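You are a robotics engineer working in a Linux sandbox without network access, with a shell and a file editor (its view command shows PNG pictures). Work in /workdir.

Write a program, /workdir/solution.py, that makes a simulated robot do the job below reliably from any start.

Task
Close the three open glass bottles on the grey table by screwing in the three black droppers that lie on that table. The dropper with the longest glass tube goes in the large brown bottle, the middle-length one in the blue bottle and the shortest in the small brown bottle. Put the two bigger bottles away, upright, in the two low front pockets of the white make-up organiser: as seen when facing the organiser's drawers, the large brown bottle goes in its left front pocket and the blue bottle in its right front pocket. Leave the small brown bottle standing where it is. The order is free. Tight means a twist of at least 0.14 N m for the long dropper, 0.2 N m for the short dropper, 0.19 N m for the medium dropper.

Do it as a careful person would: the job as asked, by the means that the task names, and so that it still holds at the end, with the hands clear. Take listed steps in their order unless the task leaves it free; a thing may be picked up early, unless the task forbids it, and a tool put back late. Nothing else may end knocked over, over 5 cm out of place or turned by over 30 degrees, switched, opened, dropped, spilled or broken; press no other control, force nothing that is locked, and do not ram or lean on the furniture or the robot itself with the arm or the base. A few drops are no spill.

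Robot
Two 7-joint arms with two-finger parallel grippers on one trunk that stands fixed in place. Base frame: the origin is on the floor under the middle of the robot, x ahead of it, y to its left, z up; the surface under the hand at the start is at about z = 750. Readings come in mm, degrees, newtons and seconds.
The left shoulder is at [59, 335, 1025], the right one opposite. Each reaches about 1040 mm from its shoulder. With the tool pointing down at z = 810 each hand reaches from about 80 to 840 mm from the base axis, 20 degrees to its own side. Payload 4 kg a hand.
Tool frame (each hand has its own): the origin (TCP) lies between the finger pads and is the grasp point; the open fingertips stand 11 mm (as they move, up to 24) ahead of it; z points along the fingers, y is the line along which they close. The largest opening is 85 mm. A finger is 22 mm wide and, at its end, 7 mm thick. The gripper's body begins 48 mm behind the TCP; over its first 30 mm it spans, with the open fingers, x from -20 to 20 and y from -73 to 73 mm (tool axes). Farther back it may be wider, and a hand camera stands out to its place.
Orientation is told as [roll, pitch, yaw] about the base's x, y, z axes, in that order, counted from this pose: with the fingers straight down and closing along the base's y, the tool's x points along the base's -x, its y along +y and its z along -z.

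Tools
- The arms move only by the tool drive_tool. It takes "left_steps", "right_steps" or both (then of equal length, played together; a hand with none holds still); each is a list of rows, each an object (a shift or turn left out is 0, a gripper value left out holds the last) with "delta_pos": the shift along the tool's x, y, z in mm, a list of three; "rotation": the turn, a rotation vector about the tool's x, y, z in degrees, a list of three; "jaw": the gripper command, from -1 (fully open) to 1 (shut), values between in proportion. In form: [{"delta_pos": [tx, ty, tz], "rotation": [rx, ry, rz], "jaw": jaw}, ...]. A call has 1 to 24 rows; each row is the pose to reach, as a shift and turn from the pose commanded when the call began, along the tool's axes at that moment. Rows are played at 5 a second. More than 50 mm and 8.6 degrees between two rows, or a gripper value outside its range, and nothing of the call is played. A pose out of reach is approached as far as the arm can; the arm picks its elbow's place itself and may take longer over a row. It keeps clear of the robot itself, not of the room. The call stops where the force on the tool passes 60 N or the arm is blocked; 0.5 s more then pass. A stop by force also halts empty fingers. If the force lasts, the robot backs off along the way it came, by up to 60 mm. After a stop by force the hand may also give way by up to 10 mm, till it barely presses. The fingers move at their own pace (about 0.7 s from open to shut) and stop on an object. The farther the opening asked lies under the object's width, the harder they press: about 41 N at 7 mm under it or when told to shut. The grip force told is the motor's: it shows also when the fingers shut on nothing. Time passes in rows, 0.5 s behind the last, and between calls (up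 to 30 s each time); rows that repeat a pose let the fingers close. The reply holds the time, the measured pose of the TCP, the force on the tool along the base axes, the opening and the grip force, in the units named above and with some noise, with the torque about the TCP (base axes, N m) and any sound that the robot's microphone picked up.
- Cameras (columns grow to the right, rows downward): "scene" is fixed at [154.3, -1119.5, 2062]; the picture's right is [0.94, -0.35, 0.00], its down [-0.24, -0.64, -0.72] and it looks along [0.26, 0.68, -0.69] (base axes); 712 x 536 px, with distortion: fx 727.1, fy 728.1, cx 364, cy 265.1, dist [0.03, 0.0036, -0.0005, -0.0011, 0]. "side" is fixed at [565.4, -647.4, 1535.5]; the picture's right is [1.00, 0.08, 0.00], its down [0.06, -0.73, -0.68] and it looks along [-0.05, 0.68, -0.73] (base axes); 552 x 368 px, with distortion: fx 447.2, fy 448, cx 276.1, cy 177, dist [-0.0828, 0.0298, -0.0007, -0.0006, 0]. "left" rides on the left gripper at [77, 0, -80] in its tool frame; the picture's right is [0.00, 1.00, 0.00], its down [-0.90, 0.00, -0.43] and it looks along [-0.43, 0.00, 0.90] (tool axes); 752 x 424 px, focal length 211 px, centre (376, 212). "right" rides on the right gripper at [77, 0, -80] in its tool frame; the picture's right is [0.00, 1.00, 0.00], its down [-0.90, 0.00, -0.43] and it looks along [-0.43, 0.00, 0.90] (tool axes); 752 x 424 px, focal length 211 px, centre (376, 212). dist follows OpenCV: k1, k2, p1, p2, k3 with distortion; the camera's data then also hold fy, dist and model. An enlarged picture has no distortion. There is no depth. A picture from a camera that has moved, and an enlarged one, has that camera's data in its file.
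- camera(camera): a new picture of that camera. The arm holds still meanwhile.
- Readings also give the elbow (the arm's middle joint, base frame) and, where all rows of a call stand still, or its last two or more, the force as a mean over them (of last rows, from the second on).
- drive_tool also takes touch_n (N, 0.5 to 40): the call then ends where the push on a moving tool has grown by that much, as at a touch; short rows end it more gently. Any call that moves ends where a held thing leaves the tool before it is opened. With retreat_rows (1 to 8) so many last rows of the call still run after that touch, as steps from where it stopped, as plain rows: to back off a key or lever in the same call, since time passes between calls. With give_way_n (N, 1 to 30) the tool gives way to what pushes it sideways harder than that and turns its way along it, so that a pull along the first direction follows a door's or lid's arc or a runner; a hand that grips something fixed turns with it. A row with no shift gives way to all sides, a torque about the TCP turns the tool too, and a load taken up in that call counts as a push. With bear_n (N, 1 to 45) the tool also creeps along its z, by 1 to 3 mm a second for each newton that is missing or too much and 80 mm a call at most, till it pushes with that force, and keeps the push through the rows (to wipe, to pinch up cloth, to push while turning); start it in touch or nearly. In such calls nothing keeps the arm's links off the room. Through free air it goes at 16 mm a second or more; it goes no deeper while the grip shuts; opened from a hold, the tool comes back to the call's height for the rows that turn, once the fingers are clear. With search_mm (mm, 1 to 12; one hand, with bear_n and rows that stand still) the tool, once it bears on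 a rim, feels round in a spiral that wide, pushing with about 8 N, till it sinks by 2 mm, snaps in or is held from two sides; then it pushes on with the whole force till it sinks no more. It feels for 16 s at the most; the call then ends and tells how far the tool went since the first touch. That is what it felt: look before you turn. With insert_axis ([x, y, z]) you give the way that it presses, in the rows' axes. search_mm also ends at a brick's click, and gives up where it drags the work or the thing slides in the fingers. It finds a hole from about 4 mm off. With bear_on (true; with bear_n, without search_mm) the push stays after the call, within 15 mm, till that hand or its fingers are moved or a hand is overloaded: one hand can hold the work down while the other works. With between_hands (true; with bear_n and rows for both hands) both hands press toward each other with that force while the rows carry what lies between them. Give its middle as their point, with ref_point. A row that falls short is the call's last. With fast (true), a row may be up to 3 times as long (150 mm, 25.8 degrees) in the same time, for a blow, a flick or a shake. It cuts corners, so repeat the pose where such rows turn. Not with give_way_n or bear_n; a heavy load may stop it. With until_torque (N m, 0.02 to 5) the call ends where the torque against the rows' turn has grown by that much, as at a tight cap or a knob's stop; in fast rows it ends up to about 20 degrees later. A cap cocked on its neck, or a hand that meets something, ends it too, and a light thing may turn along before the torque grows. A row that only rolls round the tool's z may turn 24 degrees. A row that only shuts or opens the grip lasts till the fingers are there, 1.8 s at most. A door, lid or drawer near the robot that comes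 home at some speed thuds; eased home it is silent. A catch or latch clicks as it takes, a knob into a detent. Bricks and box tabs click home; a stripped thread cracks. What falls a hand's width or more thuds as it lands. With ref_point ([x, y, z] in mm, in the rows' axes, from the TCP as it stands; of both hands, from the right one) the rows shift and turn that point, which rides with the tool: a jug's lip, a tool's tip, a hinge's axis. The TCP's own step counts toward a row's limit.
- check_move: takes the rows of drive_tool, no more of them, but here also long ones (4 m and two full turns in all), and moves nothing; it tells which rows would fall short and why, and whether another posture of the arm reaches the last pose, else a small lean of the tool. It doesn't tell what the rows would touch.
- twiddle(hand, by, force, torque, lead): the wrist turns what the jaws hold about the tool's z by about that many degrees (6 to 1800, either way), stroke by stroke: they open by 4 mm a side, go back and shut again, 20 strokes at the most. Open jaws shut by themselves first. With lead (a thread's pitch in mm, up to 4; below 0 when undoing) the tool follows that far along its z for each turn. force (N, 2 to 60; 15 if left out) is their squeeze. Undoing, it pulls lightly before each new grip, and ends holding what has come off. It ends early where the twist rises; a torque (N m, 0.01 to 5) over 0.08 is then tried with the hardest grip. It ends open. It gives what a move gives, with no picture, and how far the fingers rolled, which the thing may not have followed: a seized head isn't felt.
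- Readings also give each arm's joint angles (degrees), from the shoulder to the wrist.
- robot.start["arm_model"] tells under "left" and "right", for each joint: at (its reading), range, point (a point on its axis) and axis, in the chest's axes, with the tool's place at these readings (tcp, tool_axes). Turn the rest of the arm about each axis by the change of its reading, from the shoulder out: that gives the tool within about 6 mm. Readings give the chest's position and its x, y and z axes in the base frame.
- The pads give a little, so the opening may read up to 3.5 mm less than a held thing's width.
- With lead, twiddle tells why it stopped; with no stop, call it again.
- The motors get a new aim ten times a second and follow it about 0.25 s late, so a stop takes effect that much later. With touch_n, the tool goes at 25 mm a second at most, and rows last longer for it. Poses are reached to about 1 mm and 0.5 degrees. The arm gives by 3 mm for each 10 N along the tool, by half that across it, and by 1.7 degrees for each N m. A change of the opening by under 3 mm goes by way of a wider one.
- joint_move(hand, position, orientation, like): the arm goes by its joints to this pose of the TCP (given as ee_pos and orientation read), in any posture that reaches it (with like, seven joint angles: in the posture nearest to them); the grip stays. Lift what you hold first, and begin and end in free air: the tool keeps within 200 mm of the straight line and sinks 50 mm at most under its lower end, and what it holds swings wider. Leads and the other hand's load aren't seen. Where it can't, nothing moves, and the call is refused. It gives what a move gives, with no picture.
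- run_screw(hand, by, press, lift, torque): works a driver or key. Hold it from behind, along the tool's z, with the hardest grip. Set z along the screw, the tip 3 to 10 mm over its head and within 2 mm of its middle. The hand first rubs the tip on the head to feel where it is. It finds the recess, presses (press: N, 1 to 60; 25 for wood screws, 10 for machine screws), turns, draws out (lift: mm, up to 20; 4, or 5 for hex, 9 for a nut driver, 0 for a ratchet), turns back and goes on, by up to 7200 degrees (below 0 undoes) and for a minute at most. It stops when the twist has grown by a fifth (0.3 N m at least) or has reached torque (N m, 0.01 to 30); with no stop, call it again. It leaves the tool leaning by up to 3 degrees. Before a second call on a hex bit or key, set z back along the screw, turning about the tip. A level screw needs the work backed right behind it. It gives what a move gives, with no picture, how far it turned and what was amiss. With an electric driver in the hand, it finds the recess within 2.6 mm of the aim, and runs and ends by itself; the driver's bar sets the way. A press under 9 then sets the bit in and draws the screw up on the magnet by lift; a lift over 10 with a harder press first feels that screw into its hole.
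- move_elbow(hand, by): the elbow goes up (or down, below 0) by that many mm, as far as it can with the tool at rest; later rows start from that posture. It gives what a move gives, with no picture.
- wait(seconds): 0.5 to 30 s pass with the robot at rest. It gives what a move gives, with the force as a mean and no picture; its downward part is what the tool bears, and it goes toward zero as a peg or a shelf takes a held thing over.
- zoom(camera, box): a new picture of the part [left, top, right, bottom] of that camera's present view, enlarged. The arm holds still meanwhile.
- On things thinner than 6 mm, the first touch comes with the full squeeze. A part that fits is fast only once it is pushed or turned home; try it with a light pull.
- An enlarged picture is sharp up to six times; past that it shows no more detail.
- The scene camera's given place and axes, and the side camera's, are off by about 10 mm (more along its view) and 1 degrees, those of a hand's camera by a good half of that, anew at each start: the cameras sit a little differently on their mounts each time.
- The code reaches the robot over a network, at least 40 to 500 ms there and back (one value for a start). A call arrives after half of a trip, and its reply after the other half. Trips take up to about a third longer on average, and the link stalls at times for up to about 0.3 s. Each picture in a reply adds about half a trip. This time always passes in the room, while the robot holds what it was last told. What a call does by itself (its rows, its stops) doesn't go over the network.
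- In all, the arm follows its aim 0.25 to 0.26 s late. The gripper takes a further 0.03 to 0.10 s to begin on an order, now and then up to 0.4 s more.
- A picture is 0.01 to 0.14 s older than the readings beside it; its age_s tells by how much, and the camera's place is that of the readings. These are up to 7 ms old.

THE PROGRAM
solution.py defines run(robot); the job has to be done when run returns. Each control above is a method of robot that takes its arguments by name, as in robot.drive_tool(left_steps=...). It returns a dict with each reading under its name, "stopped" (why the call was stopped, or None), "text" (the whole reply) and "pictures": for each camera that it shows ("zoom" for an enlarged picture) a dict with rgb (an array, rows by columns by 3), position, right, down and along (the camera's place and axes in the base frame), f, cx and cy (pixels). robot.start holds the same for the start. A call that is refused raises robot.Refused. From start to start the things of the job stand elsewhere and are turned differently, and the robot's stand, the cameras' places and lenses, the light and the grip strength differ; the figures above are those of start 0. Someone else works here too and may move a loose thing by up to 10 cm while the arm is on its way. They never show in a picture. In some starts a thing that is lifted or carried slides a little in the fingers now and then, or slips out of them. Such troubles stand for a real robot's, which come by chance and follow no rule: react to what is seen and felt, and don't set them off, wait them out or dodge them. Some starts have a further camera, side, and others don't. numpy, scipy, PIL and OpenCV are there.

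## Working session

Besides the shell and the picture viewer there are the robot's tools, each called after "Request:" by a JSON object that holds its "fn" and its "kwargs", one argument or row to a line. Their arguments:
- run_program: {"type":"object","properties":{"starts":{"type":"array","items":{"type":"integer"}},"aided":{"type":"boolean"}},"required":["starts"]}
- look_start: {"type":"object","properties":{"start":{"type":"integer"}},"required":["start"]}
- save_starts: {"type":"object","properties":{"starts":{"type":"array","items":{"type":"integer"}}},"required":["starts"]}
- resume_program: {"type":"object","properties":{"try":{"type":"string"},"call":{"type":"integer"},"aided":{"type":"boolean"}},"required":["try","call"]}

Start 0 reads:
time: 0.0
left_ee_pos: [512.5, 181.1, 1042.9]
left_orientation: [0.0, 0.0, 0.0]
left_contact_force: [0.4, -0.3, -0.1]
left_ft_torque: [0.01, 0.0, 0.0]
left_width: 85.0
left_gripper_force: 0.1
left_joint angles: [-7.2, 29.1, -42.5, 76.2, 19.4, 81.9, 145.7]
left_elbow: [257.7, 361.9, 1394.1]
right_ee_pos: [426.9, -171.4, 1092.5]
right_orientation: [0.0, 0.0, 0.0]
right_contact_force: [0.3, 0.8, -0.3]
right_ft_torque: [-0.04, -0.01, -0.03]
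right_width: 85.2
right_gripper_force: 0.0
right_joint angles: [-10.1, 16.9, -45.6, 83.2, 12.0, 84.9, 144.7]
right_elbow: [171.8, -356.3, 1427.9]
chest position: [-0.1, -0.1, 1024.8]
chest axes: [[1.0, -0.0002, 0.0], [0.0002, 1.0, 0.0], [0.0, 0.0, 1.0]]
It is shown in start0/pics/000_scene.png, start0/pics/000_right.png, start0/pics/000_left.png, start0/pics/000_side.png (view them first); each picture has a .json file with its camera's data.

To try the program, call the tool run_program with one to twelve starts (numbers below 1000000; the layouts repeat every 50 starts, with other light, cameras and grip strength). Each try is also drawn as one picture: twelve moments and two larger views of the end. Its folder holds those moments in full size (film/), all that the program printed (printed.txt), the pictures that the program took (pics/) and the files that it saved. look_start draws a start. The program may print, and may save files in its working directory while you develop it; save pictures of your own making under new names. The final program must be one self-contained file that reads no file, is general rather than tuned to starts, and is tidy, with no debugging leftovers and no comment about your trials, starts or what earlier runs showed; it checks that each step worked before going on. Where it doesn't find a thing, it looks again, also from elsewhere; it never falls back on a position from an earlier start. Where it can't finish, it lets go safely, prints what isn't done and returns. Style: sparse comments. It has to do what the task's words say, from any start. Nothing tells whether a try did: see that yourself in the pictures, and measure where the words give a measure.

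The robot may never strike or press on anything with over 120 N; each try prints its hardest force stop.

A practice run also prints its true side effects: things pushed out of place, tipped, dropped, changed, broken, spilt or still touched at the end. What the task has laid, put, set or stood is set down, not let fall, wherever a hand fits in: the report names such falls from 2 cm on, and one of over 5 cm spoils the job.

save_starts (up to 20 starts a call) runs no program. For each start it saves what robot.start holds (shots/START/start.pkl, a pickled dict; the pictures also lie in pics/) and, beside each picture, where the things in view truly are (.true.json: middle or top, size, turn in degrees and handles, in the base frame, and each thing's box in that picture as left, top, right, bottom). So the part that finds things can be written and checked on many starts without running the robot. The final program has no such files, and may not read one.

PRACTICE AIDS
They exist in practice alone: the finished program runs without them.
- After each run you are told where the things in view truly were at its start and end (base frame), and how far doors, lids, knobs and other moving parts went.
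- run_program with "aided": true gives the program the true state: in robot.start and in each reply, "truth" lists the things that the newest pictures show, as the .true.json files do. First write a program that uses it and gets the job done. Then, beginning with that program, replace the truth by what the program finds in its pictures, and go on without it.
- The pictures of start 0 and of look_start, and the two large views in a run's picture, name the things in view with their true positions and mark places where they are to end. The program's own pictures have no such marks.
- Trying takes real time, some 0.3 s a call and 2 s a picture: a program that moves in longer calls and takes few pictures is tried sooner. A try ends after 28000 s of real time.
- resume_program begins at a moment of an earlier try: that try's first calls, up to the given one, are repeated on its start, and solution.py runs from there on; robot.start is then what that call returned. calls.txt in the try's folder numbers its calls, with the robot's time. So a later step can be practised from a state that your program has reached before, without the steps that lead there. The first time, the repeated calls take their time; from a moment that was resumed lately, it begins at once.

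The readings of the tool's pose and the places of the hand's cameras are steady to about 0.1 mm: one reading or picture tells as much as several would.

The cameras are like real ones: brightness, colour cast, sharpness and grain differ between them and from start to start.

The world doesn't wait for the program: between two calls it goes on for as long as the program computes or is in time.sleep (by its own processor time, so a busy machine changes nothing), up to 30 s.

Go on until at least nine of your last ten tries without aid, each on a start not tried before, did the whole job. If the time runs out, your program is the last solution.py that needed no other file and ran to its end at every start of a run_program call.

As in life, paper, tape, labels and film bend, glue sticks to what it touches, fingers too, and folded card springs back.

```bash
cd /workdir; ls -laR . | head -50; cat start0/pics/*.json; nproc; free -g; python3 -V; pip list 2>/dev/null
```

```text
.:
total 16
drwxr-xr-x  4 agent agent 4096 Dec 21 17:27 .
drwxr-xr-x 22 root  root  4096 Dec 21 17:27 ..
drwxr-xr-x  2 agent agent 4096 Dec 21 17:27 pics
drwxr-xr-x  3 agent agent 4096 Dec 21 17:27 start0

./pics:
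total 8
drwxr-xr-x 2 agent agent 4096 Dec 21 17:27 .
drwxr-xr-x 4 agent agent 4096 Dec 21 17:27 ..

./start0:
total 12
drwxr-xr-x 3 agent agent 4096 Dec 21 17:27 .
drwxr-xr-x 4 agent agent 4096 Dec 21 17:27 ..
drwxr-xr-x 2 agent agent 4096 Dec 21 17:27 pics

./start0/pics:
total 1416
drwxr-xr-x 2 agent agent   4096 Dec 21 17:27 .
drwxr-xr-x 3 agent agent   4096 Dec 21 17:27 ..
-rw-r--r-- 1 agent agent    193 Jan  1  1970 000_left.json
-rw-r--r-- 1 agent agent 362660 Jan  1  1970 000_left.png
-rw-r--r-- 1 agent agent    192 Jan  1  1970 000_right.json
-rw-r--r-- 1 agent agent 349070 Jan  1  1970 000_right.png
-rw-r--r-- 1 agent agent    271 Jan  1  1970 000_scene.json
-rw-r--r-- 1 agent agent 446218 Jan  1  1970 000_scene.png
-rw-r--r-- 1 agent agent    272 Jan  1  1970 000_side.json
-rw-r--r-- 1 agent agent 260923 Jan  1  1970 000_side.png
{"position": [436.2, 183.0, 1122.4], "right": [-0.0006, 1.0, 0.0004], "down": [0.9027, 0.0003, 0.4302], "along": [0.4302, 0.0006, -0.9027], "f": 210.8, "cx": 376.0, "cy": 212.0, "age_s": 0.018}{"position": [349.2, -171.4, 1172.4], "right": [0.0002, 1.0, 0.0011], "down": [0.9027, -0.0007, 0.4302], "along": [0.4302, 0.001, -0.9027], "f": 210.8, "cx": 376.0, "cy": 212.0, "age_s": 0.03}{"position": [154.3, -1119.5, 2062.0], "right": [0.9351, -0.3543, 0.0], "down": [-0.244, -0.644, -0.725], "along": [0.2569, 0.678, -0.6887], "f": 727.1, "cx": 364.0, "cy": 265.1, "fy": 728.1, "dist": [0.03, 0.0036, -0.0005, -0.0011, 0], "model": "radial", "age_s": 0.065}{"position": [565.4, -647.4, 1535.5], "right": [0.997, 0.0773, 0.0], "down": [0.0568, -0.7319, -0.6791], "along": [-0.0525, 0.677, -0.7341], "f": 447.2, "cx": 276.1, "cy": 177.0, "fy": 448.0, "dist": [-0.0828, 0.0298, -0.0007, -0.0006, 0], "model": "radial", "age_s": 0.1}2
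               total        used        free      shared  buff/cache   available
Mem:               3           0           3           0           0           3
Swap:              0           0           0
Python 3.13.15
```

View /workdir/start0/pics/000_scene.png

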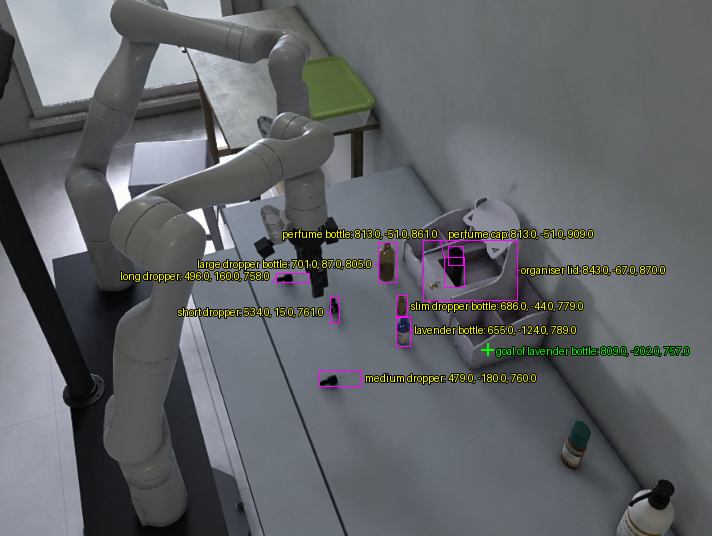

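View /workdir/start0/pics/000_right.png

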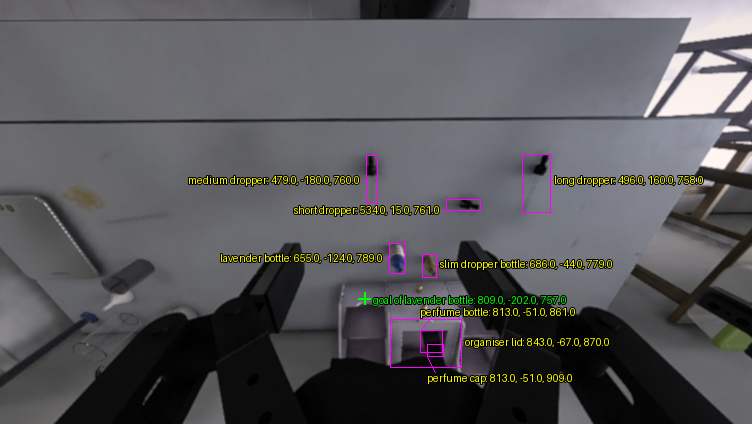

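View /workdir/start0/pics/000_left.png

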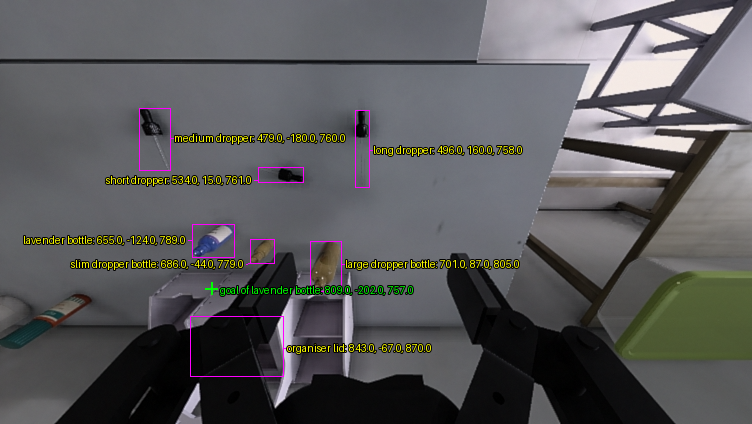

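View /workdir/start0/pics/000_side.png

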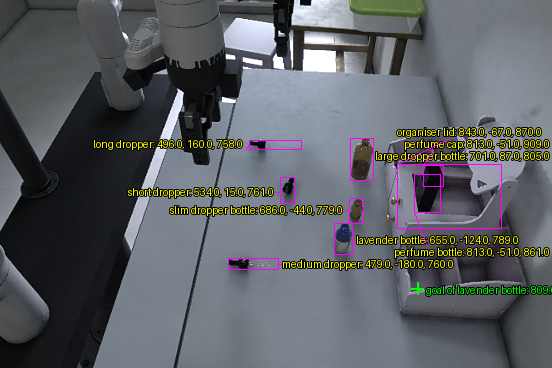

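Request:
{"fn": "save_starts", "kwargs": {
  "starts": [0,1,2,3,4,5,6,7,8,9,10,11,12,13,14,15,16,17,18,19]
}}

```text
shots/0: start.pkl, pics/000_scene.true.json, pics/000_right.true.json, pics/000_left.true.json, pics/000_side.true.json
shots/1: start.pkl, pics/000_scene.true.json, pics/000_right.true.json, pics/000_left.true.json, pics/000_side.true.json
shots/2: start.pkl, pics/000_scene.true.json, pics/000_right.true.json, pics/000_left.true.json, pics/000_side.true.json
shots/3: start.pkl, pics/000_scene.true.json, pics/000_right.true.json, pics/000_left.true.json, pics/000_side.true.json
shots/4: start.pkl, pics/000_scene.true.json, pics/000_right.true.json, pics/000_left.true.json, pics/000_side.true.json
shots/5: start.pkl, pics/000_scene.true.json, pics/000_right.true.json, pics/000_left.true.json, pics/000_side.true.json
shots/6: start.pkl, pics/000_scene.true.json, pics/000_right.true.json, pics/000_left.true.json, pics/000_side.true.json
shots/7: start.pkl, pics/000_scene.true.json, pics/000_right.true.json, pics/000_left.true.json, pics/000_side.true.json
shots/8: start.pkl, pics/000_scene.true.json, pics/000_right.true.json, pics/000_left.true.json, pics/000_side.true.json
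shots/9: start.pkl, pics/000_scene.true.json, pics/000_right.true.json, pics/000_left.true.json, pics/000_side.true.json
shots/10: start.pkl, pics/000_scene.true.json, pics/000_right.true.json, pics/000_left.true.json, pics/000_side.true.json
shots/11: start.pkl, pics/000_scene.true.json, pics/000_right.true.json, pics/000_left.true.json, pics/000_side.true.json
shots/12: start.pkl, pics/000_scene.true.json, pics/000_right.true.json, pics/000_left.true.json, pics/000_side.true.json
shots/13: start.pkl, pics/000_scene.true.json, pics/000_right.true.json, pics/000_left.true.json, pics/000_side.true.json
shots/14: start.pkl, pics/000_scene.true.json, pics/000_right.true.json, pics/000_left.true.json, pics/000_side.true.json
shots/15: start.pkl, pics/000_scene.true.json, pics/000_right.true.json, pics/000_left.true.json, pics/000_side.true.json
shots/16: start.pkl, pics/000_scene.true.json, pics/000_right.true.json, pics/000_left.true.json, pics/000_side.true.json
shots/17: start.pkl, pics/000_scene.true.json, pics/000_right.true.json, pics/000_left.true.json, pics/000_side.true.json
shots/18: start.pkl, pics/000_scene.true.json, pics/000_right.true.json, pics/000_left.true.json, pics/000_side.true.json
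shots/19: start.pkl, pics/000_scene.true.json, pics/000_right.true.json, pics/000_left.true.json, pics/000_side.true.json
```

```bash
cd /workdir; ls -R shots | head -40; cat shots/0/pics/*scene.true.json; python3 -c "
import numpy, scipy, cv2, PIL; print(numpy.__version__, scipy.__version__, cv2.__version__, PIL.__version__)"; python3 -c "import matplotlib"; python3 -c "import sklearn";python3 -c "import torch"; which gcc g++ cc
```

```text
shots:
0
1
10
11
12
13
14
15
16
17
18
19
2
3
4
5
6
7
8
9

shots/0:
pics
start.pkl

shots/0/pics:
000_left.json
000_left.png
000_left.true.json
000_right.json
000_right.png
000_right.true.json
000_scene.json
000_scene.png
000_scene.true.json
000_side.json
000_side.png
000_side.true.json

{"time_s": 0.0, "things": [{"name": "large dropper bottle", "centre": [701.0, 87.0, 805.0], "size": [42.0, 42.0, 111.0], "yaw": -22.0, "tilt": 0, "foot_top_z": [750.0, 861.0], "box": [378, 242, 396, 282]}, {"name": "lavender bottle", "centre": [655.0, -124.0, 789.0], "size": [32.0, 32.0, 79.0], "yaw": -72.0, "tilt": 0, "foot_top_z": [750.0, 829.0], "box": [396, 316, 410, 346]}, {"name": "slim dropper bottle", "centre": [686.0, -44.0, 779.0], "size": [25.0, 25.0, 58.0], "yaw": 50.0, "tilt": 0, "foot_top_z": [750.0, 808.0], "box": [396, 295, 407, 317]}, {"name": "organiser right front pocket", "top": [809.0, -202.0, 757.0], "size": [104.0, 74.0], "yaw": -90.0}, {"name": "long dropper", "centre": [496.0, 160.0, 758.0], "size": [21.0, 21.0, 129.0], "yaw": -90.0, "tilt": 85, "foot_top_z": [742.0, 774.0], "box": [276, 273, 309, 282]}, {"name": "short dropper", "centre": [534.0, 15.0, 761.0], "size": [21.0, 21.0, 76.0], "yaw": 165.0, "tilt": 90, "foot_top_z": [747.0, 775.0], "box": [330, 297, 339, 323]}, {"name": "medium dropper", "centre": [479.0, -180.0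, 760.0], "size": [21.0, 21.0, 97.0], "yaw": -90.0, "tilt": 90, "foot_top_z": [750.0, 771.0], "box": [319, 370, 361, 386]}, {"name": "perfume cap", "centre": [813.0, -51.0, 909.0], "size": [27.0, 26.0, 30.0], "yaw": -82.0, "tilt": 0, "foot_top_z": [894.0, 924.0], "box": [448, 246, 463, 265]}, {"name": "perfume bottle", "centre": [813.0, -51.0, 861.0], "size": [38.0, 29.0, 84.0], "yaw": -82.0, "tilt": 0, "foot_top_z": [818.0, 903.0], "box": [444, 257, 464, 287]}, {"name": "organiser lid", "centre": [843.0, -67.0, 870.0], "handles": [[757.0, -69.0, 870.0]], "moves": "turns", "axis": [0.0, 1.0, 0.0], "pivot": [932.0, -67.0, 870.0], "now": -0.0, "shut_open": [0.0, 67.0], "box": [423, 240, 517, 300]}]}2.3.5 1.16.1 4.12.0 12.3.0Traceback (most recent call last):
  File "<string>", line 1, in <module>
    import matplotlib
ModuleNotFoundError: No module named 'matplotlib'
Traceback (most recent call last):
  File "<string>", line 1, in <module>
    import sklearn
ModuleNotFoundError: No module named 'sklearn'
Traceback (most recent call last):
  File "<string>", line 1, in <module>
    import torch
ModuleNotFoundError: No module named 'torch'
which: no gcc in (/usr/local/sbin:/usr/local/bin:/usr/sbin:/usr/bin:/sbin:/bin)
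which: no g++ in (/usr/local/sbin:/usr/local/bin:/usr/sbin:/usr/bin:/sbin:/bin)
which: no cc in (/usr/local/sbin:/usr/local/bin:/usr/sbin:/usr/bin:/sbin:/bin)
```

```bash
cd /workdir; cat > dump.py <<'E'
import json,glob,sys,pickle
for s in range(20):
    T={}
    for f in glob.glob(f'shots/{s}/pics/*.true.json'):
        for t in json.load(open(f))['things']: T[t['name']]=t
    d=pickle.load(open(f'shots/{s}/start.pkl','rb'))
    print('==',s,list(d['pictures']),d['left_ee_pos'],d['right_ee_pos'],d['chest position'])
    for n,t in sorted(T.items()):
        if 'perfume cap' in n: continue
        print('   ',n,t.get('centre',t.get('top')),t.get('size'),t.get('yaw'),t.get('tilt'),t.get('foot_top_z'),t.get('now',''),t.get('axis',''))
E
python3 dump.py; python3 -c "
import pickle
d=pickle.load(open('shots/0/start.pkl','rb'))
for k,v in d.items():
    if k!='pictures': print(k,v)
print({k:list(v) for k,v in d['pictures'].items()})"
```

```text
== 0 ['scene', 'right', 'left', 'side'] [512.5, 181.1, 1042.9] [426.9, -171.4, 1092.5] [-0.1, -0.1, 1024.8]
    large dropper bottle [701.0, 87.0, 805.0] [42.0, 42.0, 111.0] -22.0 0 [750.0, 861.0]  
    lavender bottle [655.0, -124.0, 789.0] [32.0, 32.0, 79.0] -72.0 0 [750.0, 829.0]  
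    long dropper [496.0, 160.0, 758.0] [21.0, 21.0, 129.0] -90.0 85 [742.0, 774.0]  
    medium dropper [479.0, -180.0, 760.0] [21.0, 21.0, 97.0] -90.0 90 [750.0, 771.0]  
    organiser lid [843.0, -67.0, 870.0] None None None None -0.0 [0.0, 1.0, 0.0]
    organiser right front pocket [809.0, -202.0, 757.0] [104.0, 74.0] -90.0 None None  
    perfume bottle [813.0, -51.0, 861.0] [38.0, 29.0, 84.0] -82.0 0 [818.0, 903.0]  
    short dropper [534.0, 15.0, 761.0] [21.0, 21.0, 76.0] 165.0 90 [747.0, 775.0]  
    slim dropper bottle [686.0, -44.0, 779.0] [25.0, 25.0, 58.0] 50.0 0 [750.0, 808.0]  
== 1 ['scene', 'right', 'left', 'side'] [496.9, 220.1, 1026.7] [506.4, -197.4, 1048.1] [-0.1, -0.1, 1024.8]
    large dropper bottle [729.0, 129.0, 805.0] [42.0, 42.0, 111.0] 31.0 0 [750.0, 861.0]  
    lavender bottle [669.0, -105.0, 789.0] [32.0, 32.0, 79.0] 111.0 0 [750.0, 829.0]  
    long dropper [546.0, 110.0, 758.0] [21.0, 21.0, 129.0] -90.0 85 [742.0, 774.0]  
    medium dropper [530.0, -230.0, 760.0] [21.0, 21.0, 97.0] -90.0 90 [750.0, 771.0]  
    perfume bottle [864.0, 36.0, 861.0] [38.0, 29.0, 84.0] -82.0 0 [818.0, 903.0]  
    short dropper [584.0, -35.0, 761.0] [21.0, 21.0, 76.0] 165.0 90 [747.0, 775.0]  
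    slim dropper bottle [726.0, 61.0, 779.0] [25.0, 25.0, 58.0] -20.0 0 [750.0, 808.0]  
== 2 ['scene', 'right', 'left', 'side'] [451.9, 85.6, 1036.5] [485.3, -244.9, 1043.2] [-0.0, 0.1, 1024.7]
    large dropper bottle [789.0, -14.0, 805.0] [42.0, 42.0, 111.0] 14.0 0 [750.0, 861.0]  
    lavender bottle [741.0, -254.0, 789.0] [32.0, 32.0, 79.0] 139.0 0 [750.0, 829.0]  
    long dropper [596.0, 110.0, 758.0] [21.0, 21.0, 129.0] -90.0 85 [742.0, 774.0]  
    medium dropper [579.0, -230.0, 760.0] [21.0, 21.0, 97.0] -90.0 90 [750.0, 771.0]  
    organiser left front pocket [909.0, -47.0, 757.0] [101.0, 74.0] -90.0 None None  
    organiser right front pocket [909.0, -316.0, 757.0] [104.0, 74.0] -90.0 None None  
    short dropper [634.0, -35.0, 761.0] [21.0, 21.0, 76.0] 165.0 90 [747.0, 775.0]  
    slim dropper bottle [797.0, -136.0, 779.0] [25.0, 25.0, 58.0] -37.0 0 [750.0, 808.0]  
== 3 ['scene', 'right', 'left', 'side'] [508.6, 191.2, 1031.7] [495.1, -224.5, 1063.7] [-0.1, -0.0, 1024.9]
    large dropper bottle [722.0, 151.0, 805.0] [42.0, 42.0, 111.0] -70.0 0 [750.0, 861.0]  
    lavender bottle [705.0, -117.0, 789.0] [32.0, 32.0, 79.0] 29.0 0 [750.0, 829.0]  
    long dropper [546.0, 110.0, 758.0] [21.0, 21.0, 129.0] -90.0 85 [742.0, 774.0]  
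    medium dropper [529.0, -230.0, 760.0] [21.0, 21.0, 97.0] -90.0 90 [750.0, 771.0]  
    organiser right front pocket [859.0, -148.0, 757.0] [104.0, 74.0] -90.0 None None  
    perfume bottle [864.0, 3.0, 861.0] [38.0, 29.0, 84.0] -82.0 0 [818.0, 903.0]  
    short dropper [584.0, -35.0, 761.0] [21.0, 21.0, 76.0] 165.0 90 [747.0, 775.0]  
    slim dropper bottle [726.0, 28.0, 779.0] [25.0, 25.0, 58.0] -20.0 0 [750.0, 808.0]  
== 4 ['scene', 'right', 'left', 'side'] [510.5, 186.4, 1042.9] [402.7, -221.8, 1110.8] [0.1, 0.1, 1024.8]
    large dropper bottle [740.0, 11.0, 805.0] [42.0, 42.0, 111.0] -3.0 0 [750.0, 861.0]  
    lavender bottle [704.0, -199.0, 789.0] [32.0, 32.0, 79.0] 51.0 0 [750.0, 829.0]  
    long dropper [546.0, 160.0, 758.0] [21.0, 21.0, 129.0] -90.0 85 [742.0, 774.0]  
    medium dropper [529.0, -180.0, 760.0] [21.0, 21.0, 97.0] -90.0 90 [750.0, 771.0]  
    short dropper [584.0, 15.0, 761.0] [21.0, 21.0, 76.0] 165.0 90 [747.0, 775.0]  
    slim dropper bottle [726.0, -112.0, 779.0] [25.0, 25.0, 58.0] -20.0 0 [750.0, 808.0]  
== 5 ['scene', 'right', 'left', 'side'] [482.5, 249.8, 1074.4] [441.2, -129.5, 1043.9] [-0.0, -0.1, 1025.1]
    large dropper bottle [672.0, 110.0, 805.0] [42.0, 42.0, 111.0] 93.0 0 [750.0, 861.0]  
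    lavender bottle [654.0, -39.0, 789.0] [32.0, 32.0, 79.0] 44.0 0 [750.0, 829.0]  
    long dropper [496.0, 160.0, 758.0] [21.0, 21.0, 129.0] -90.0 85 [742.0, 774.0]  
    medium dropper [479.0, -180.0, 760.0] [21.0, 21.0, 97.0] -90.0 90 [750.0, 771.0]  
    perfume bottle [814.0, 54.0, 861.0] [38.0, 29.0, 84.0] -82.0 0 [818.0, 903.0]  
    short dropper [534.0, 15.0, 761.0] [21.0, 21.0, 76.0] 165.0 90 [747.0, 775.0]  
    slim dropper bottle [694.0, 57.0, 779.0] [25.0, 25.0, 58.0] -3.0 0 [750.0, 808.0]  
== 6 ['scene', 'right', 'left', 'side'] [420.0, 187.2, 1098.0] [422.9, -180.6, 1066.1] [-0.0, 0.1, 1024.8]
    large dropper bottle [731.0, 102.0, 805.0] [42.0, 42.0, 111.0] 55.0 0 [750.0, 861.0]  
    lavender bottle [690.0, -163.0, 789.0] [32.0, 32.0, 79.0] 26.0 0 [750.0, 829.0]  
    long dropper [546.0, 210.0, 758.0] [21.0, 21.0, 129.0] -90.0 85 [742.0, 774.0]  
    medium dropper [530.0, -130.0, 760.0] [21.0, 21.0, 97.0] -90.0 90 [750.0, 771.0]  
    organiser left front pocket [859.0, 54.0, 757.0] [101.0, 74.0] -90.0 None None  
    organiser right front pocket [859.0, -215.0, 757.0] [104.0, 74.0] -90.0 None None  
    short dropper [584.0, 65.0, 761.0] [21.0, 21.0, 76.0] 165.0 90 [747.0, 775.0]  
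    slim dropper bottle [711.0, -54.0, 779.0] [25.0, 25.0, 58.0] -33.0 0 [750.0, 808.0]  
== 7 ['scene', 'right', 'left', 'side'] [495.7, 222.9, 1060.1] [493.6, -227.8, 1050.7] [0.1, -0.0, 1024.9]
    large dropper bottle [734.0, 79.0, 805.0] [42.0, 42.0, 111.0] -77.0 0 [750.0, 861.0]  
    lavender bottle [709.0, -128.0, 789.0] [32.0, 32.0, 79.0] 126.0 0 [750.0, 829.0]  
    long dropper [546.0, 110.0, 758.0] [21.0, 21.0, 129.0] -90.0 85 [742.0, 774.0]  
    medium dropper [529.0, -230.0, 760.0] [21.0, 21.0, 97.0] -90.0 90 [750.0, 771.0]  
    short dropper [584.0, -35.0, 761.0] [21.0, 21.0, 76.0] 165.0 90 [747.0, 775.0]  
    slim dropper bottle [726.0, 12.0, 779.0] [25.0, 25.0, 58.0] -20.0 0 [750.0, 808.0]  
== 8 ['scene', 'right', 'left', 'side'] [466.6, 279.4, 1045.4] [373.5, -45.3, 1078.7] [0.2, 0.0, 1024.8]
    large dropper bottle [659.0, 258.0, 805.0] [42.0, 42.0, 111.0] 49.0 0 [750.0, 861.0]  
    lavender bottle [630.0, 11.0, 789.0] [32.0, 32.0, 79.0] -90.0 0 [750.0, 829.0]  
    long dropper [496.0, 210.0, 758.0] [21.0, 21.0, 129.0] -90.0 85 [742.0, 774.0]  
    medium dropper [480.0, -130.0, 760.0] [21.0, 21.0, 97.0] -90.0 90 [750.0, 771.0]  
    organiser lid [843.0, 130.0, 870.0] None None None None -0.0 [0.0, 1.0, 0.0]
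    organiser right front pocket [809.0, -5.0, 757.0] [104.0, 74.0] -90.0 None None  
    perfume bottle [814.0, 146.0, 861.0] [38.0, 29.0, 84.0] -82.0 0 [818.0, 903.0]  
    short dropper [534.0, 65.0, 761.0] [21.0, 21.0, 76.0] 165.0 90 [747.0, 775.0]  
    slim dropper bottle [665.0, 179.0, 779.0] [25.0, 25.0, 58.0] -168.0 0 [750.0, 808.0]  
== 9 ['scene', 'right', 'left', 'side'] [435.9, 146.1, 1105.3] [462.2, -286.0, 1074.9] [0.0, 0.1, 1024.9]
    large dropper bottle [704.0, 3.0, 805.0] [42.0, 42.0, 111.0] -46.0 0 [750.0, 861.0]  
    lavender bottle [671.0, -155.0, 789.0] [32.0, 32.0, 79.0] -51.0 0 [750.0, 829.0]  
    long dropper [546.0, 160.0, 758.0] [21.0, 21.0, 129.0] -90.0 85 [742.0, 774.0]  
    medium dropper [529.0, -180.0, 760.0] [21.0, 21.0, 97.0] -90.0 90 [750.0, 771.0]  
    short dropper [584.0, 15.0, 761.0] [21.0, 21.0, 76.0] 165.0 90 [747.0, 775.0]  
    slim dropper bottle [711.0, -75.0, 779.0] [25.0, 25.0, 58.0] -50.0 0 [750.0, 808.0]  
== 10 ['scene', 'right', 'left', 'side'] [478.6, 343.1, 1077.4] [534.2, -99.8, 1023.4] [0.1, 0.0, 1024.8]
    large dropper bottle [722.0, 268.0, 805.0] [42.0, 42.0, 111.0] -70.0 0 [750.0, 861.0]  
    lavender bottle [661.0, -22.0, 789.0] [32.0, 32.0, 79.0] 155.0 0 [750.0, 829.0]  
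    long dropper [546.0, 210.0, 758.0] [21.0, 21.0, 129.0] -90.0 85 [742.0, 774.0]  
    medium dropper [530.0, -130.0, 760.0] [21.0, 21.0, 97.0] -90.0 90 [750.0, 771.0]  
    organiser left front pocket [859.0, 238.0, 757.0] [101.0, 74.0] -90.0 None None  
    organiser lid [893.0, 104.0, 870.0] None None None None -0.0 [0.0, 1.0, 0.0]
    organiser right front pocket [859.0, -31.0, 757.0] [104.0, 74.0] -90.0 None None  
    perfume bottle [864.0, 120.0, 861.0] [38.0, 29.0, 84.0] -82.0 0 [818.0, 903.0]  
    short dropper [584.0, 65.0, 761.0] [21.0, 21.0, 76.0] 165.0 90 [747.0, 775.0]  
    slim dropper bottle [704.0, 131.0, 779.0] [25.0, 25.0, 58.0] 0.0 0 [750.0, 808.0]  
== 11 ['scene', 'right', 'left', 'side'] [408.5, 211.5, 1086.7] [511.8, -182.6, 1042.9] [0.1, -0.0, 1024.9]
    large dropper bottle [707.0, 165.0, 805.0] [42.0, 42.0, 111.0] 18.0 0 [750.0, 861.0]  
    lavender bottle [670.0, -96.0, 789.0] [32.0, 32.0, 79.0] 56.0 0 [750.0, 829.0]  
    long dropper [596.0, 210.0, 758.0] [21.0, 21.0, 129.0] -90.0 85 [742.0, 774.0]  
    medium dropper [580.0, -130.0, 760.0] [21.0, 21.0, 97.0] -90.0 90 [750.0, 771.0]  
    organiser lid [871.0, 19.0, 870.0] None None None None -0.0 [0.0, 1.0, 0.0]
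    organiser right front pocket [837.0, -116.0, 757.0] [104.0, 74.0] -90.0 None None  
    perfume bottle [842.0, 35.0, 861.0] [38.0, 29.0, 84.0] -82.0 0 [818.0, 903.0]  
    short dropper [634.0, 65.0, 761.0] [21.0, 21.0, 76.0] 165.0 90 [747.0, 775.0]  
    slim dropper bottle [705.0, 60.0, 779.0] [25.0, 25.0, 58.0] -20.0 0 [750.0, 808.0]  
== 12 ['scene', 'right', 'left', 'side'] [420.8, 184.9, 1106.6] [508.5, -191.9, 1011.8] [0.0, -0.1, 1024.7]
    large dropper bottle [709.0, 136.0, 805.0] [42.0, 42.0, 111.0] -37.0 0 [750.0, 861.0]  
    lavender bottle [666.0, -112.0, 789.0] [32.0, 32.0, 79.0] -57.0 0 [750.0, 829.0]  
    long dropper [546.0, 110.0, 758.0] [21.0, 21.0, 129.0] -90.0 85 [742.0, 774.0]  
    medium dropper [530.0, -230.0, 760.0] [21.0, 21.0, 97.0] -90.0 90 [750.0, 771.0]  
    organiser lid [893.0, -11.0, 870.0] None None None None -0.0 [0.0, 1.0, 0.0]
    organiser right front pocket [859.0, -146.0, 757.0] [104.0, 74.0] -90.0 None None  
    perfume bottle [864.0, 5.0, 861.0] [38.0, 29.0, 84.0] -82.0 0 [818.0, 903.0]  
    short dropper [584.0, -35.0, 761.0] [21.0, 21.0, 76.0] 165.0 90 [747.0, 775.0]  
    slim dropper bottle [709.0, 13.0, 779.0] [25.0, 25.0, 58.0] -92.0 0 [750.0, 808.0]  
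== 13 ['scene', 'right', 'left', 'side'] [453.6, 75.5, 1089.1] [452.3, -301.2, 1043.8] [-0.1, 0.1, 1024.8]
    large dropper bottle [662.0, 24.0, 805.0] [42.0, 42.0, 111.0] -175.0 0 [750.0, 861.0]  
    lavender bottle [618.0, -199.0, 789.0] [32.0, 32.0, 79.0] 108.0 0 [750.0, 829.0]  
    long dropper [496.0, 160.0, 758.0] [21.0, 21.0, 129.0] -90.0 85 [742.0, 774.0]  
    medium dropper [479.0, -180.0, 760.0] [21.0, 21.0, 97.0] -90.0 90 [750.0, 771.0]  
    organiser right front pocket [809.0, -294.0, 757.0] [104.0, 74.0] -90.0 None None  
    perfume bottle [813.0, -143.0, 861.0] [38.0, 29.0, 84.0] -82.0 0 [818.0, 903.0]  
    short dropper [534.0, 15.0, 761.0] [21.0, 21.0, 76.0] 165.0 90 [747.0, 775.0]  
    slim dropper bottle [676.0, -118.0, 779.0] [25.0, 25.0, 58.0] -20.0 0 [750.0, 808.0]  
== 14 ['scene', 'right', 'left', 'side'] [525.9, 137.1, 1017.3] [457.0, -294.2, 1022.8] [0.1, -0.1, 1024.7]
    large dropper bottle [774.0, 8.0, 805.0] [42.0, 42.0, 111.0] 133.0 0 [750.0, 861.0]  
    lavender bottle [718.0, -214.0, 789.0] [32.0, 32.0, 79.0] -107.0 0 [750.0, 829.0]  
    long dropper [596.0, 110.0, 758.0] [21.0, 21.0, 129.0] -90.0 85 [742.0, 774.0]  
    medium dropper [579.0, -230.0, 760.0] [21.0, 21.0, 97.0] -90.0 90 [750.0, 771.0]  
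    organiser left front pocket [909.0, 8.0, 757.0] [101.0, 74.0] -90.0 None None  
    organiser right front pocket [909.0, -261.0, 757.0] [104.0, 74.0] -90.0 None None  
    short dropper [634.0, -35.0, 761.0] [21.0, 21.0, 76.0] 165.0 90 [747.0, 775.0]  
    slim dropper bottle [760.0, -69.0, 779.0] [25.0, 25.0, 58.0] -133.0 0 [750.0, 808.0]  
== 15 ['scene', 'right', 'left', 'side'] [417.2, 193.0, 1091.0] [502.4, -207.1, 1054.6] [0.1, 0.0, 1024.8]
    large dropper bottle [712.0, 97.0, 805.0] [42.0, 42.0, 111.0] 56.0 0 [750.0, 861.0]  
    lavender bottle [660.0, -115.0, 789.0] [32.0, 32.0, 79.0] -62.0 0 [750.0, 829.0]  
    long dropper [546.0, 210.0, 758.0] [21.0, 21.0, 129.0] -90.0 85 [742.0, 774.0]  
    medium dropper [530.0, -130.0, 760.0] [21.0, 21.0, 97.0] -90.0 90 [750.0, 771.0]  
    organiser left front pocket [859.0, 94.0, 757.0] [101.0, 74.0] -90.0 None None  
    organiser right front pocket [859.0, -175.0, 757.0] [104.0, 74.0] -90.0 None None  
    short dropper [584.0, 65.0, 761.0] [21.0, 21.0, 76.0] 165.0 90 [747.0, 775.0]  
    slim dropper bottle [713.0, 4.0, 779.0] [25.0, 25.0, 58.0] -169.0 0 [750.0, 808.0]  
== 16 ['scene', 'right', 'left', 'side'] [476.4, 261.2, 1035.2] [434.6, -150.0, 1107.4] [-0.0, 0.1, 1024.8]
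    large dropper bottle [717.0, 156.0, 805.0] [42.0, 42.0, 111.0] 135.0 0 [750.0, 861.0]  
    lavender bottle [672.0, -117.0, 789.0] [32.0, 32.0, 79.0] -67.0 0 [750.0, 829.0]  
    long dropper [546.0, 160.0, 758.0] [21.0, 21.0, 129.0] -90.0 85 [742.0, 774.0]  
    medium dropper [529.0, -180.0, 760.0] [21.0, 21.0, 97.0] -90.0 90 [750.0, 771.0]  
    organiser left front pocket [859.0, 153.0, 757.0] [101.0, 74.0] -90.0 None None  
    short dropper [584.0, 15.0, 761.0] [21.0, 21.0, 76.0] 165.0 90 [747.0, 775.0]  
    slim dropper bottle [713.0, 58.0, 779.0] [25.0, 25.0, 58.0] 164.0 0 [750.0, 808.0]  
== 17 ['scene', 'right', 'left', 'side'] [453.5, 76.6, 1109.9] [468.4, -365.8, 1013.4] [-0.2, 0.1, 1024.7]
    large dropper bottle [722.0, -40.0, 805.0] [42.0, 42.0, 111.0] -70.0 0 [750.0, 861.0]  
    lavender bottle [684.0, -250.0, 789.0] [32.0, 32.0, 79.0] 123.0 0 [750.0, 829.0]  
    long dropper [546.0, 110.0, 758.0] [21.0, 21.0, 129.0] -90.0 85 [742.0, 774.0]  
    medium dropper [529.0, -230.0, 760.0] [21.0, 21.0, 97.0] -90.0 90 [750.0, 771.0]  
    organiser right front pocket [859.0, -339.0, 757.0] [104.0, 74.0] -90.0 None None  
    short dropper [584.0, -35.0, 761.0] [21.0, 21.0, 76.0] 165.0 90 [747.0, 775.0]  
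    slim dropper bottle [705.0, -162.0, 779.0] [25.0, 25.0, 58.0] -70.0 0 [750.0, 808.0]  
== 18 ['scene', 'right', 'left', 'side'] [489.6, 236.1, 1022.4] [501.1, -210.9, 1049.5] [0.0, -0.1, 1024.7]
    large dropper bottle [706.0, 137.0, 805.0] [42.0, 42.0, 111.0] -87.0 0 [750.0, 861.0]  
    lavender bottle [680.0, -104.0, 789.0] [32.0, 32.0, 79.0] -90.0 0 [750.0, 829.0]  
    long dropper [546.0, 160.0, 758.0] [21.0, 21.0, 129.0] -90.0 85 [742.0, 774.0]  
    medium dropper [529.0, -180.0, 760.0] [21.0, 21.0, 97.0] -90.0 90 [750.0, 771.0]  
    short dropper [584.0, 15.0, 761.0] [21.0, 21.0, 76.0] 165.0 90 [747.0, 775.0]  
    slim dropper bottle [709.0, 50.0, 779.0] [25.0, 25.0, 58.0] -169.0 0 [750.0, 808.0]  
== 19 ['scene', 'right', 'left', 'side'] [499.5, 213.6, 1033.3] [529.7, -120.5, 1006.6] [0.0, -0.1, 1024.8]
    large dropper bottle [731.0, 185.0, 805.0] [42.0, 42.0, 111.0] 177.0 0 [750.0, 861.0]  
    lavender bottle [680.0, -53.0, 789.0] [32.0, 32.0, 79.0] -90.0 0 [750.0, 829.0]  
    long dropper [546.0, 160.0, 758.0] [21.0, 21.0, 129.0] -90.0 85 [742.0, 774.0]  
    medium dropper [529.0, -180.0, 760.0] [21.0, 21.0, 97.0] -90.0 90 [750.0, 771.0]  
    organiser lid [893.0, 66.0, 870.0] None None None None -0.0 [0.0, 1.0, 0.0]
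    organiser top drawer [896.0, 66.0, 830.0] None None None None 0.0 [-1.0, 0.0, 0.0]
    perfume bottle [864.0, 82.0, 861.0] [38.0, 29.0, 84.0] -82.0 0 [818.0, 903.0]  
    short dropper [584.0, 15.0, 761.0] [21.0, 21.0, 76.0] 165.0 90 [747.0, 775.0]  
    slim dropper bottle [742.0, 127.0, 779.0] [25.0, 25.0, 58.0] 135.0 0 [750.0, 808.0]  
stopped None
text time: 0.0
left_ee_pos: [512.5, 181.1, 1042.9]
left_orientation: [0.0, 0.0, 0.0]
left_contact_force: [0.4, -0.3, -0.1]
left_ft_torque: [0.01, 0.0, 0.0]
left_width: 85.0
left_gripper_force: 0.1
left_joint angles: [-7.2, 29.1, -42.5, 76.2, 19.4, 81.9, 145.7]
left_elbow: [257.7, 361.9, 1394.1]
right_ee_pos: [426.9, -171.4, 1092.5]
right_orientation: [0.0, 0.0, 0.0]
right_contact_force: [0.3, 0.8, -0.3]
right_ft_torque: [-0.04, -0.01, -0.03]
right_width: 85.2
right_gripper_force: 0.0
right_joint angles: [-10.1, 16.9, -45.6, 83.2, 12.0, 84.9, 144.7]
right_elbow: [171.8, -356.3, 1427.9]
chest position: [-0.1, -0.1, 1024.8]
chest axes: [[1.0, -0.0002, 0.0], [0.0002, 1.0, 0.0], [0.0, 0.0, 1.0]]
time 0.0
left_ee_pos [512.5, 181.1, 1042.9]
left_orientation [0.0, 0.0, 0.0]
left_contact_force [0.4, -0.3, -0.1]
left_ft_torque [0.01, 0.0, 0.0]
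left_width 85.0
left_gripper_force 0.1
left_joint angles [-7.2, 29.1, -42.5, 76.2, 19.4, 81.9, 145.7]
left_elbow [257.7, 361.9, 1394.1]
right_ee_pos [426.9, -171.4, 1092.5]
right_orientation [0.0, 0.0, 0.0]
right_contact_force [0.3, 0.8, -0.3]
right_ft_torque [-0.04, -0.01, -0.03]
right_width 85.2
right_gripper_force 0.0
right_joint angles [-10.1, 16.9, -45.6, 83.2, 12.0, 84.9, 144.7]
right_elbow [171.8, -356.3, 1427.9]
chest position [-0.1, -0.1, 1024.8]
chest axes [[1.0, -0.0002, 0.0], [0.0002, 1.0, 0.0], [0.0, 0.0, 1.0]]
arm_model {'left': {'at': [-7.22, 29.11, -42.51, 76.23, 19.39, 81.88, 145.68], 'range': [[-175.0, 175.0], [-126.0, 126.0], [-175.0, 175.0], [2.0, 145.0], [-175.0, 175.0], [-117.0, 117.0], [-175.0, 175.0]], 'point': [[60.0, 330.0, -128.4], [59.3, 335.3, 0.0], [160.1, 354.5, 183.8], [258.5, 362.2, 369.7], [425.8, 240.8, 342.5], [512.3, 181.6, 327.7], [512.4, 181.3, 160.2]], 'axis': [[0.0, 0.0, -1.0], [-0.1256, 0.9921, 0.0], [0.4826, 0.0611, 0.8737], [0.4931, 0.8055, -0.3287], [0.8179, -0.558, -0.1403], [0.5635, 0.8261, -0.0001], [0.0007, -0.0006, -1.0]], 'slides': [False, False, False, False, False, False, False], 'tcp': [512.5, 181.2, 18.2], 'tool_axes': [[-1.0, -0.0003, -0.0007], [-0.0003, 1.0, -0.0006], [0.0007, -0.0006, -1.0]]}, 'right': {'at': [-10.12, 16.88, -45.58, 83.24, 12.02, 84.85, 144.69], 'range': [[-175.0, 175.0], [-126.0, 126.0], [-175.0, 175.0], [2.0, 145.0], [-175.0, 175.0], [-117.0, 117.0], [-175.0, 175.0]], 'point': [[60.0, -330.0, -128.4], [59.1, -335.3, 0.0], [118.1, -352.3, 201.3], [174.7, -357.9, 404.0], [340.7, -232.8, 386.7], [426.7, -171.7, 377.2], [426.6, -171.5, 209.8]], 'axis': [[0.0, 0.0, 1.0], [0.1756, 0.9845, 0.0], [-0.2859, 0.051, -0.9569], [-0.5499, 0.8091, 0.2074], [-0.813, -0.5754, 0.0892], [-0.5777, 0.8162, 0.0], [-0.0005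, -0.0003, 1.0]], 'slides': [False, False, False, False, False, False, False], 'tcp': [426.7, -171.4, 67.7], 'tool_axes': [[-1.0, 0.0003, -0.0005], [0.0003, 1.0, 0.0003], [0.0005, 0.0003, -1.0]]}}
{'scene': ['position', 'right', 'down', 'along', 'f', 'cx', 'cy', 'fy', 'dist', 'model', 'age_s', 'rgb'], 'right': ['position', 'right', 'down', 'along', 'f', 'cx', 'cy', 'age_s', 'rgb'], 'left': ['position', 'right', 'down', 'along', 'f', 'cx', 'cy', 'age_s', 'rgb'], 'side': ['position', 'right', 'down', 'along', 'f', 'cx', 'cy', 'fy', 'dist', 'model', 'age_s', 'rgb']}
```

Request:
{"fn": "save_starts", "kwargs": {
  "starts": [20,21,22,23,24,25,26,27,28,29]
}}

```text
shots/20: start.pkl, pics/000_scene.true.json, pics/000_right.true.json, pics/000_left.true.json, pics/000_side.true.json
shots/21: start.pkl, pics/000_scene.true.json, pics/000_right.true.json, pics/000_left.true.json, pics/000_side.true.json
shots/22: start.pkl, pics/000_scene.true.json, pics/000_right.true.json, pics/000_left.true.json, pics/000_side.true.json
shots/23: start.pkl, pics/000_scene.true.json, pics/000_right.true.json, pics/000_left.true.json, pics/000_side.true.json
shots/24: start.pkl, pics/000_scene.true.json, pics/000_right.true.json, pics/000_left.true.json, pics/000_side.true.json
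shots/25: start.pkl, pics/000_scene.true.json, pics/000_right.true.json, pics/000_left.true.json, pics/000_side.true.json
shots/26: start.pkl, pics/000_scene.true.json, pics/000_right.true.json, pics/000_left.true.json, pics/000_side.true.json
shots/27: start.pkl, pics/000_scene.true.json, pics/000_right.true.json, pics/000_left.true.json, pics/000_side.true.json
shots/28: start.pkl, pics/000_scene.true.json, pics/000_right.true.json, pics/000_left.true.json, pics/000_side.true.json
shots/29: start.pkl, pics/000_scene.true.json, pics/000_right.true.json, pics/000_left.true.json, pics/000_side.true.json
```

```bash
cd /workdir; cat > mont.py <<'E'
import sys,cv2,numpy as np
def mont(files,cols,out,scale=1.0,crop=None):
    ims=[]
    for f in files:
        im=cv2.imread(f) if isinstance(f,str) else f
        if im is None: continue
        if crop: im=im[crop[1]:crop[3],crop[0]:crop[2]]
        if scale!=1: im=cv2.resize(im,None,fx=scale,fy=scale,interpolation=cv2.INTER_AREA if scale<1 else cv2.INTER_CUBIC)
        im=im.copy()
        if isinstance(f,str): cv2.putText(im,f[-32:],(3,12),0,0.4,(0,255,255),1)
        ims.append(im)
    h=max(i.shape[0] for i in ims); w=max(i.shape[1] for i in ims)
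    rows=(len(ims)+cols-1)//cols
    M=np.zeros((rows*h,cols*w,3),np.uint8)
    for k,i in enumerate(ims): M[k//cols*h:k//cols*h+i.shape[0],k%cols*w:k%cols*w+i.shape[1]]=i
    cv2.imwrite(out,M)
if __name__=='__main__':
    mont(sys.argv[4:],int(sys.argv[2]),sys.argv[1],float(sys.argv[3]))
E
mkdir -p v; python3 mont.py v/a.png 3 0.8 shots/{1,2,3,4,5,8}/pics/000_scene.png; python3 mont.py v/b.png 2 1 shots/{1,2,3,4,5,8}/pics/000_right.png
```

```text
(no output)
```

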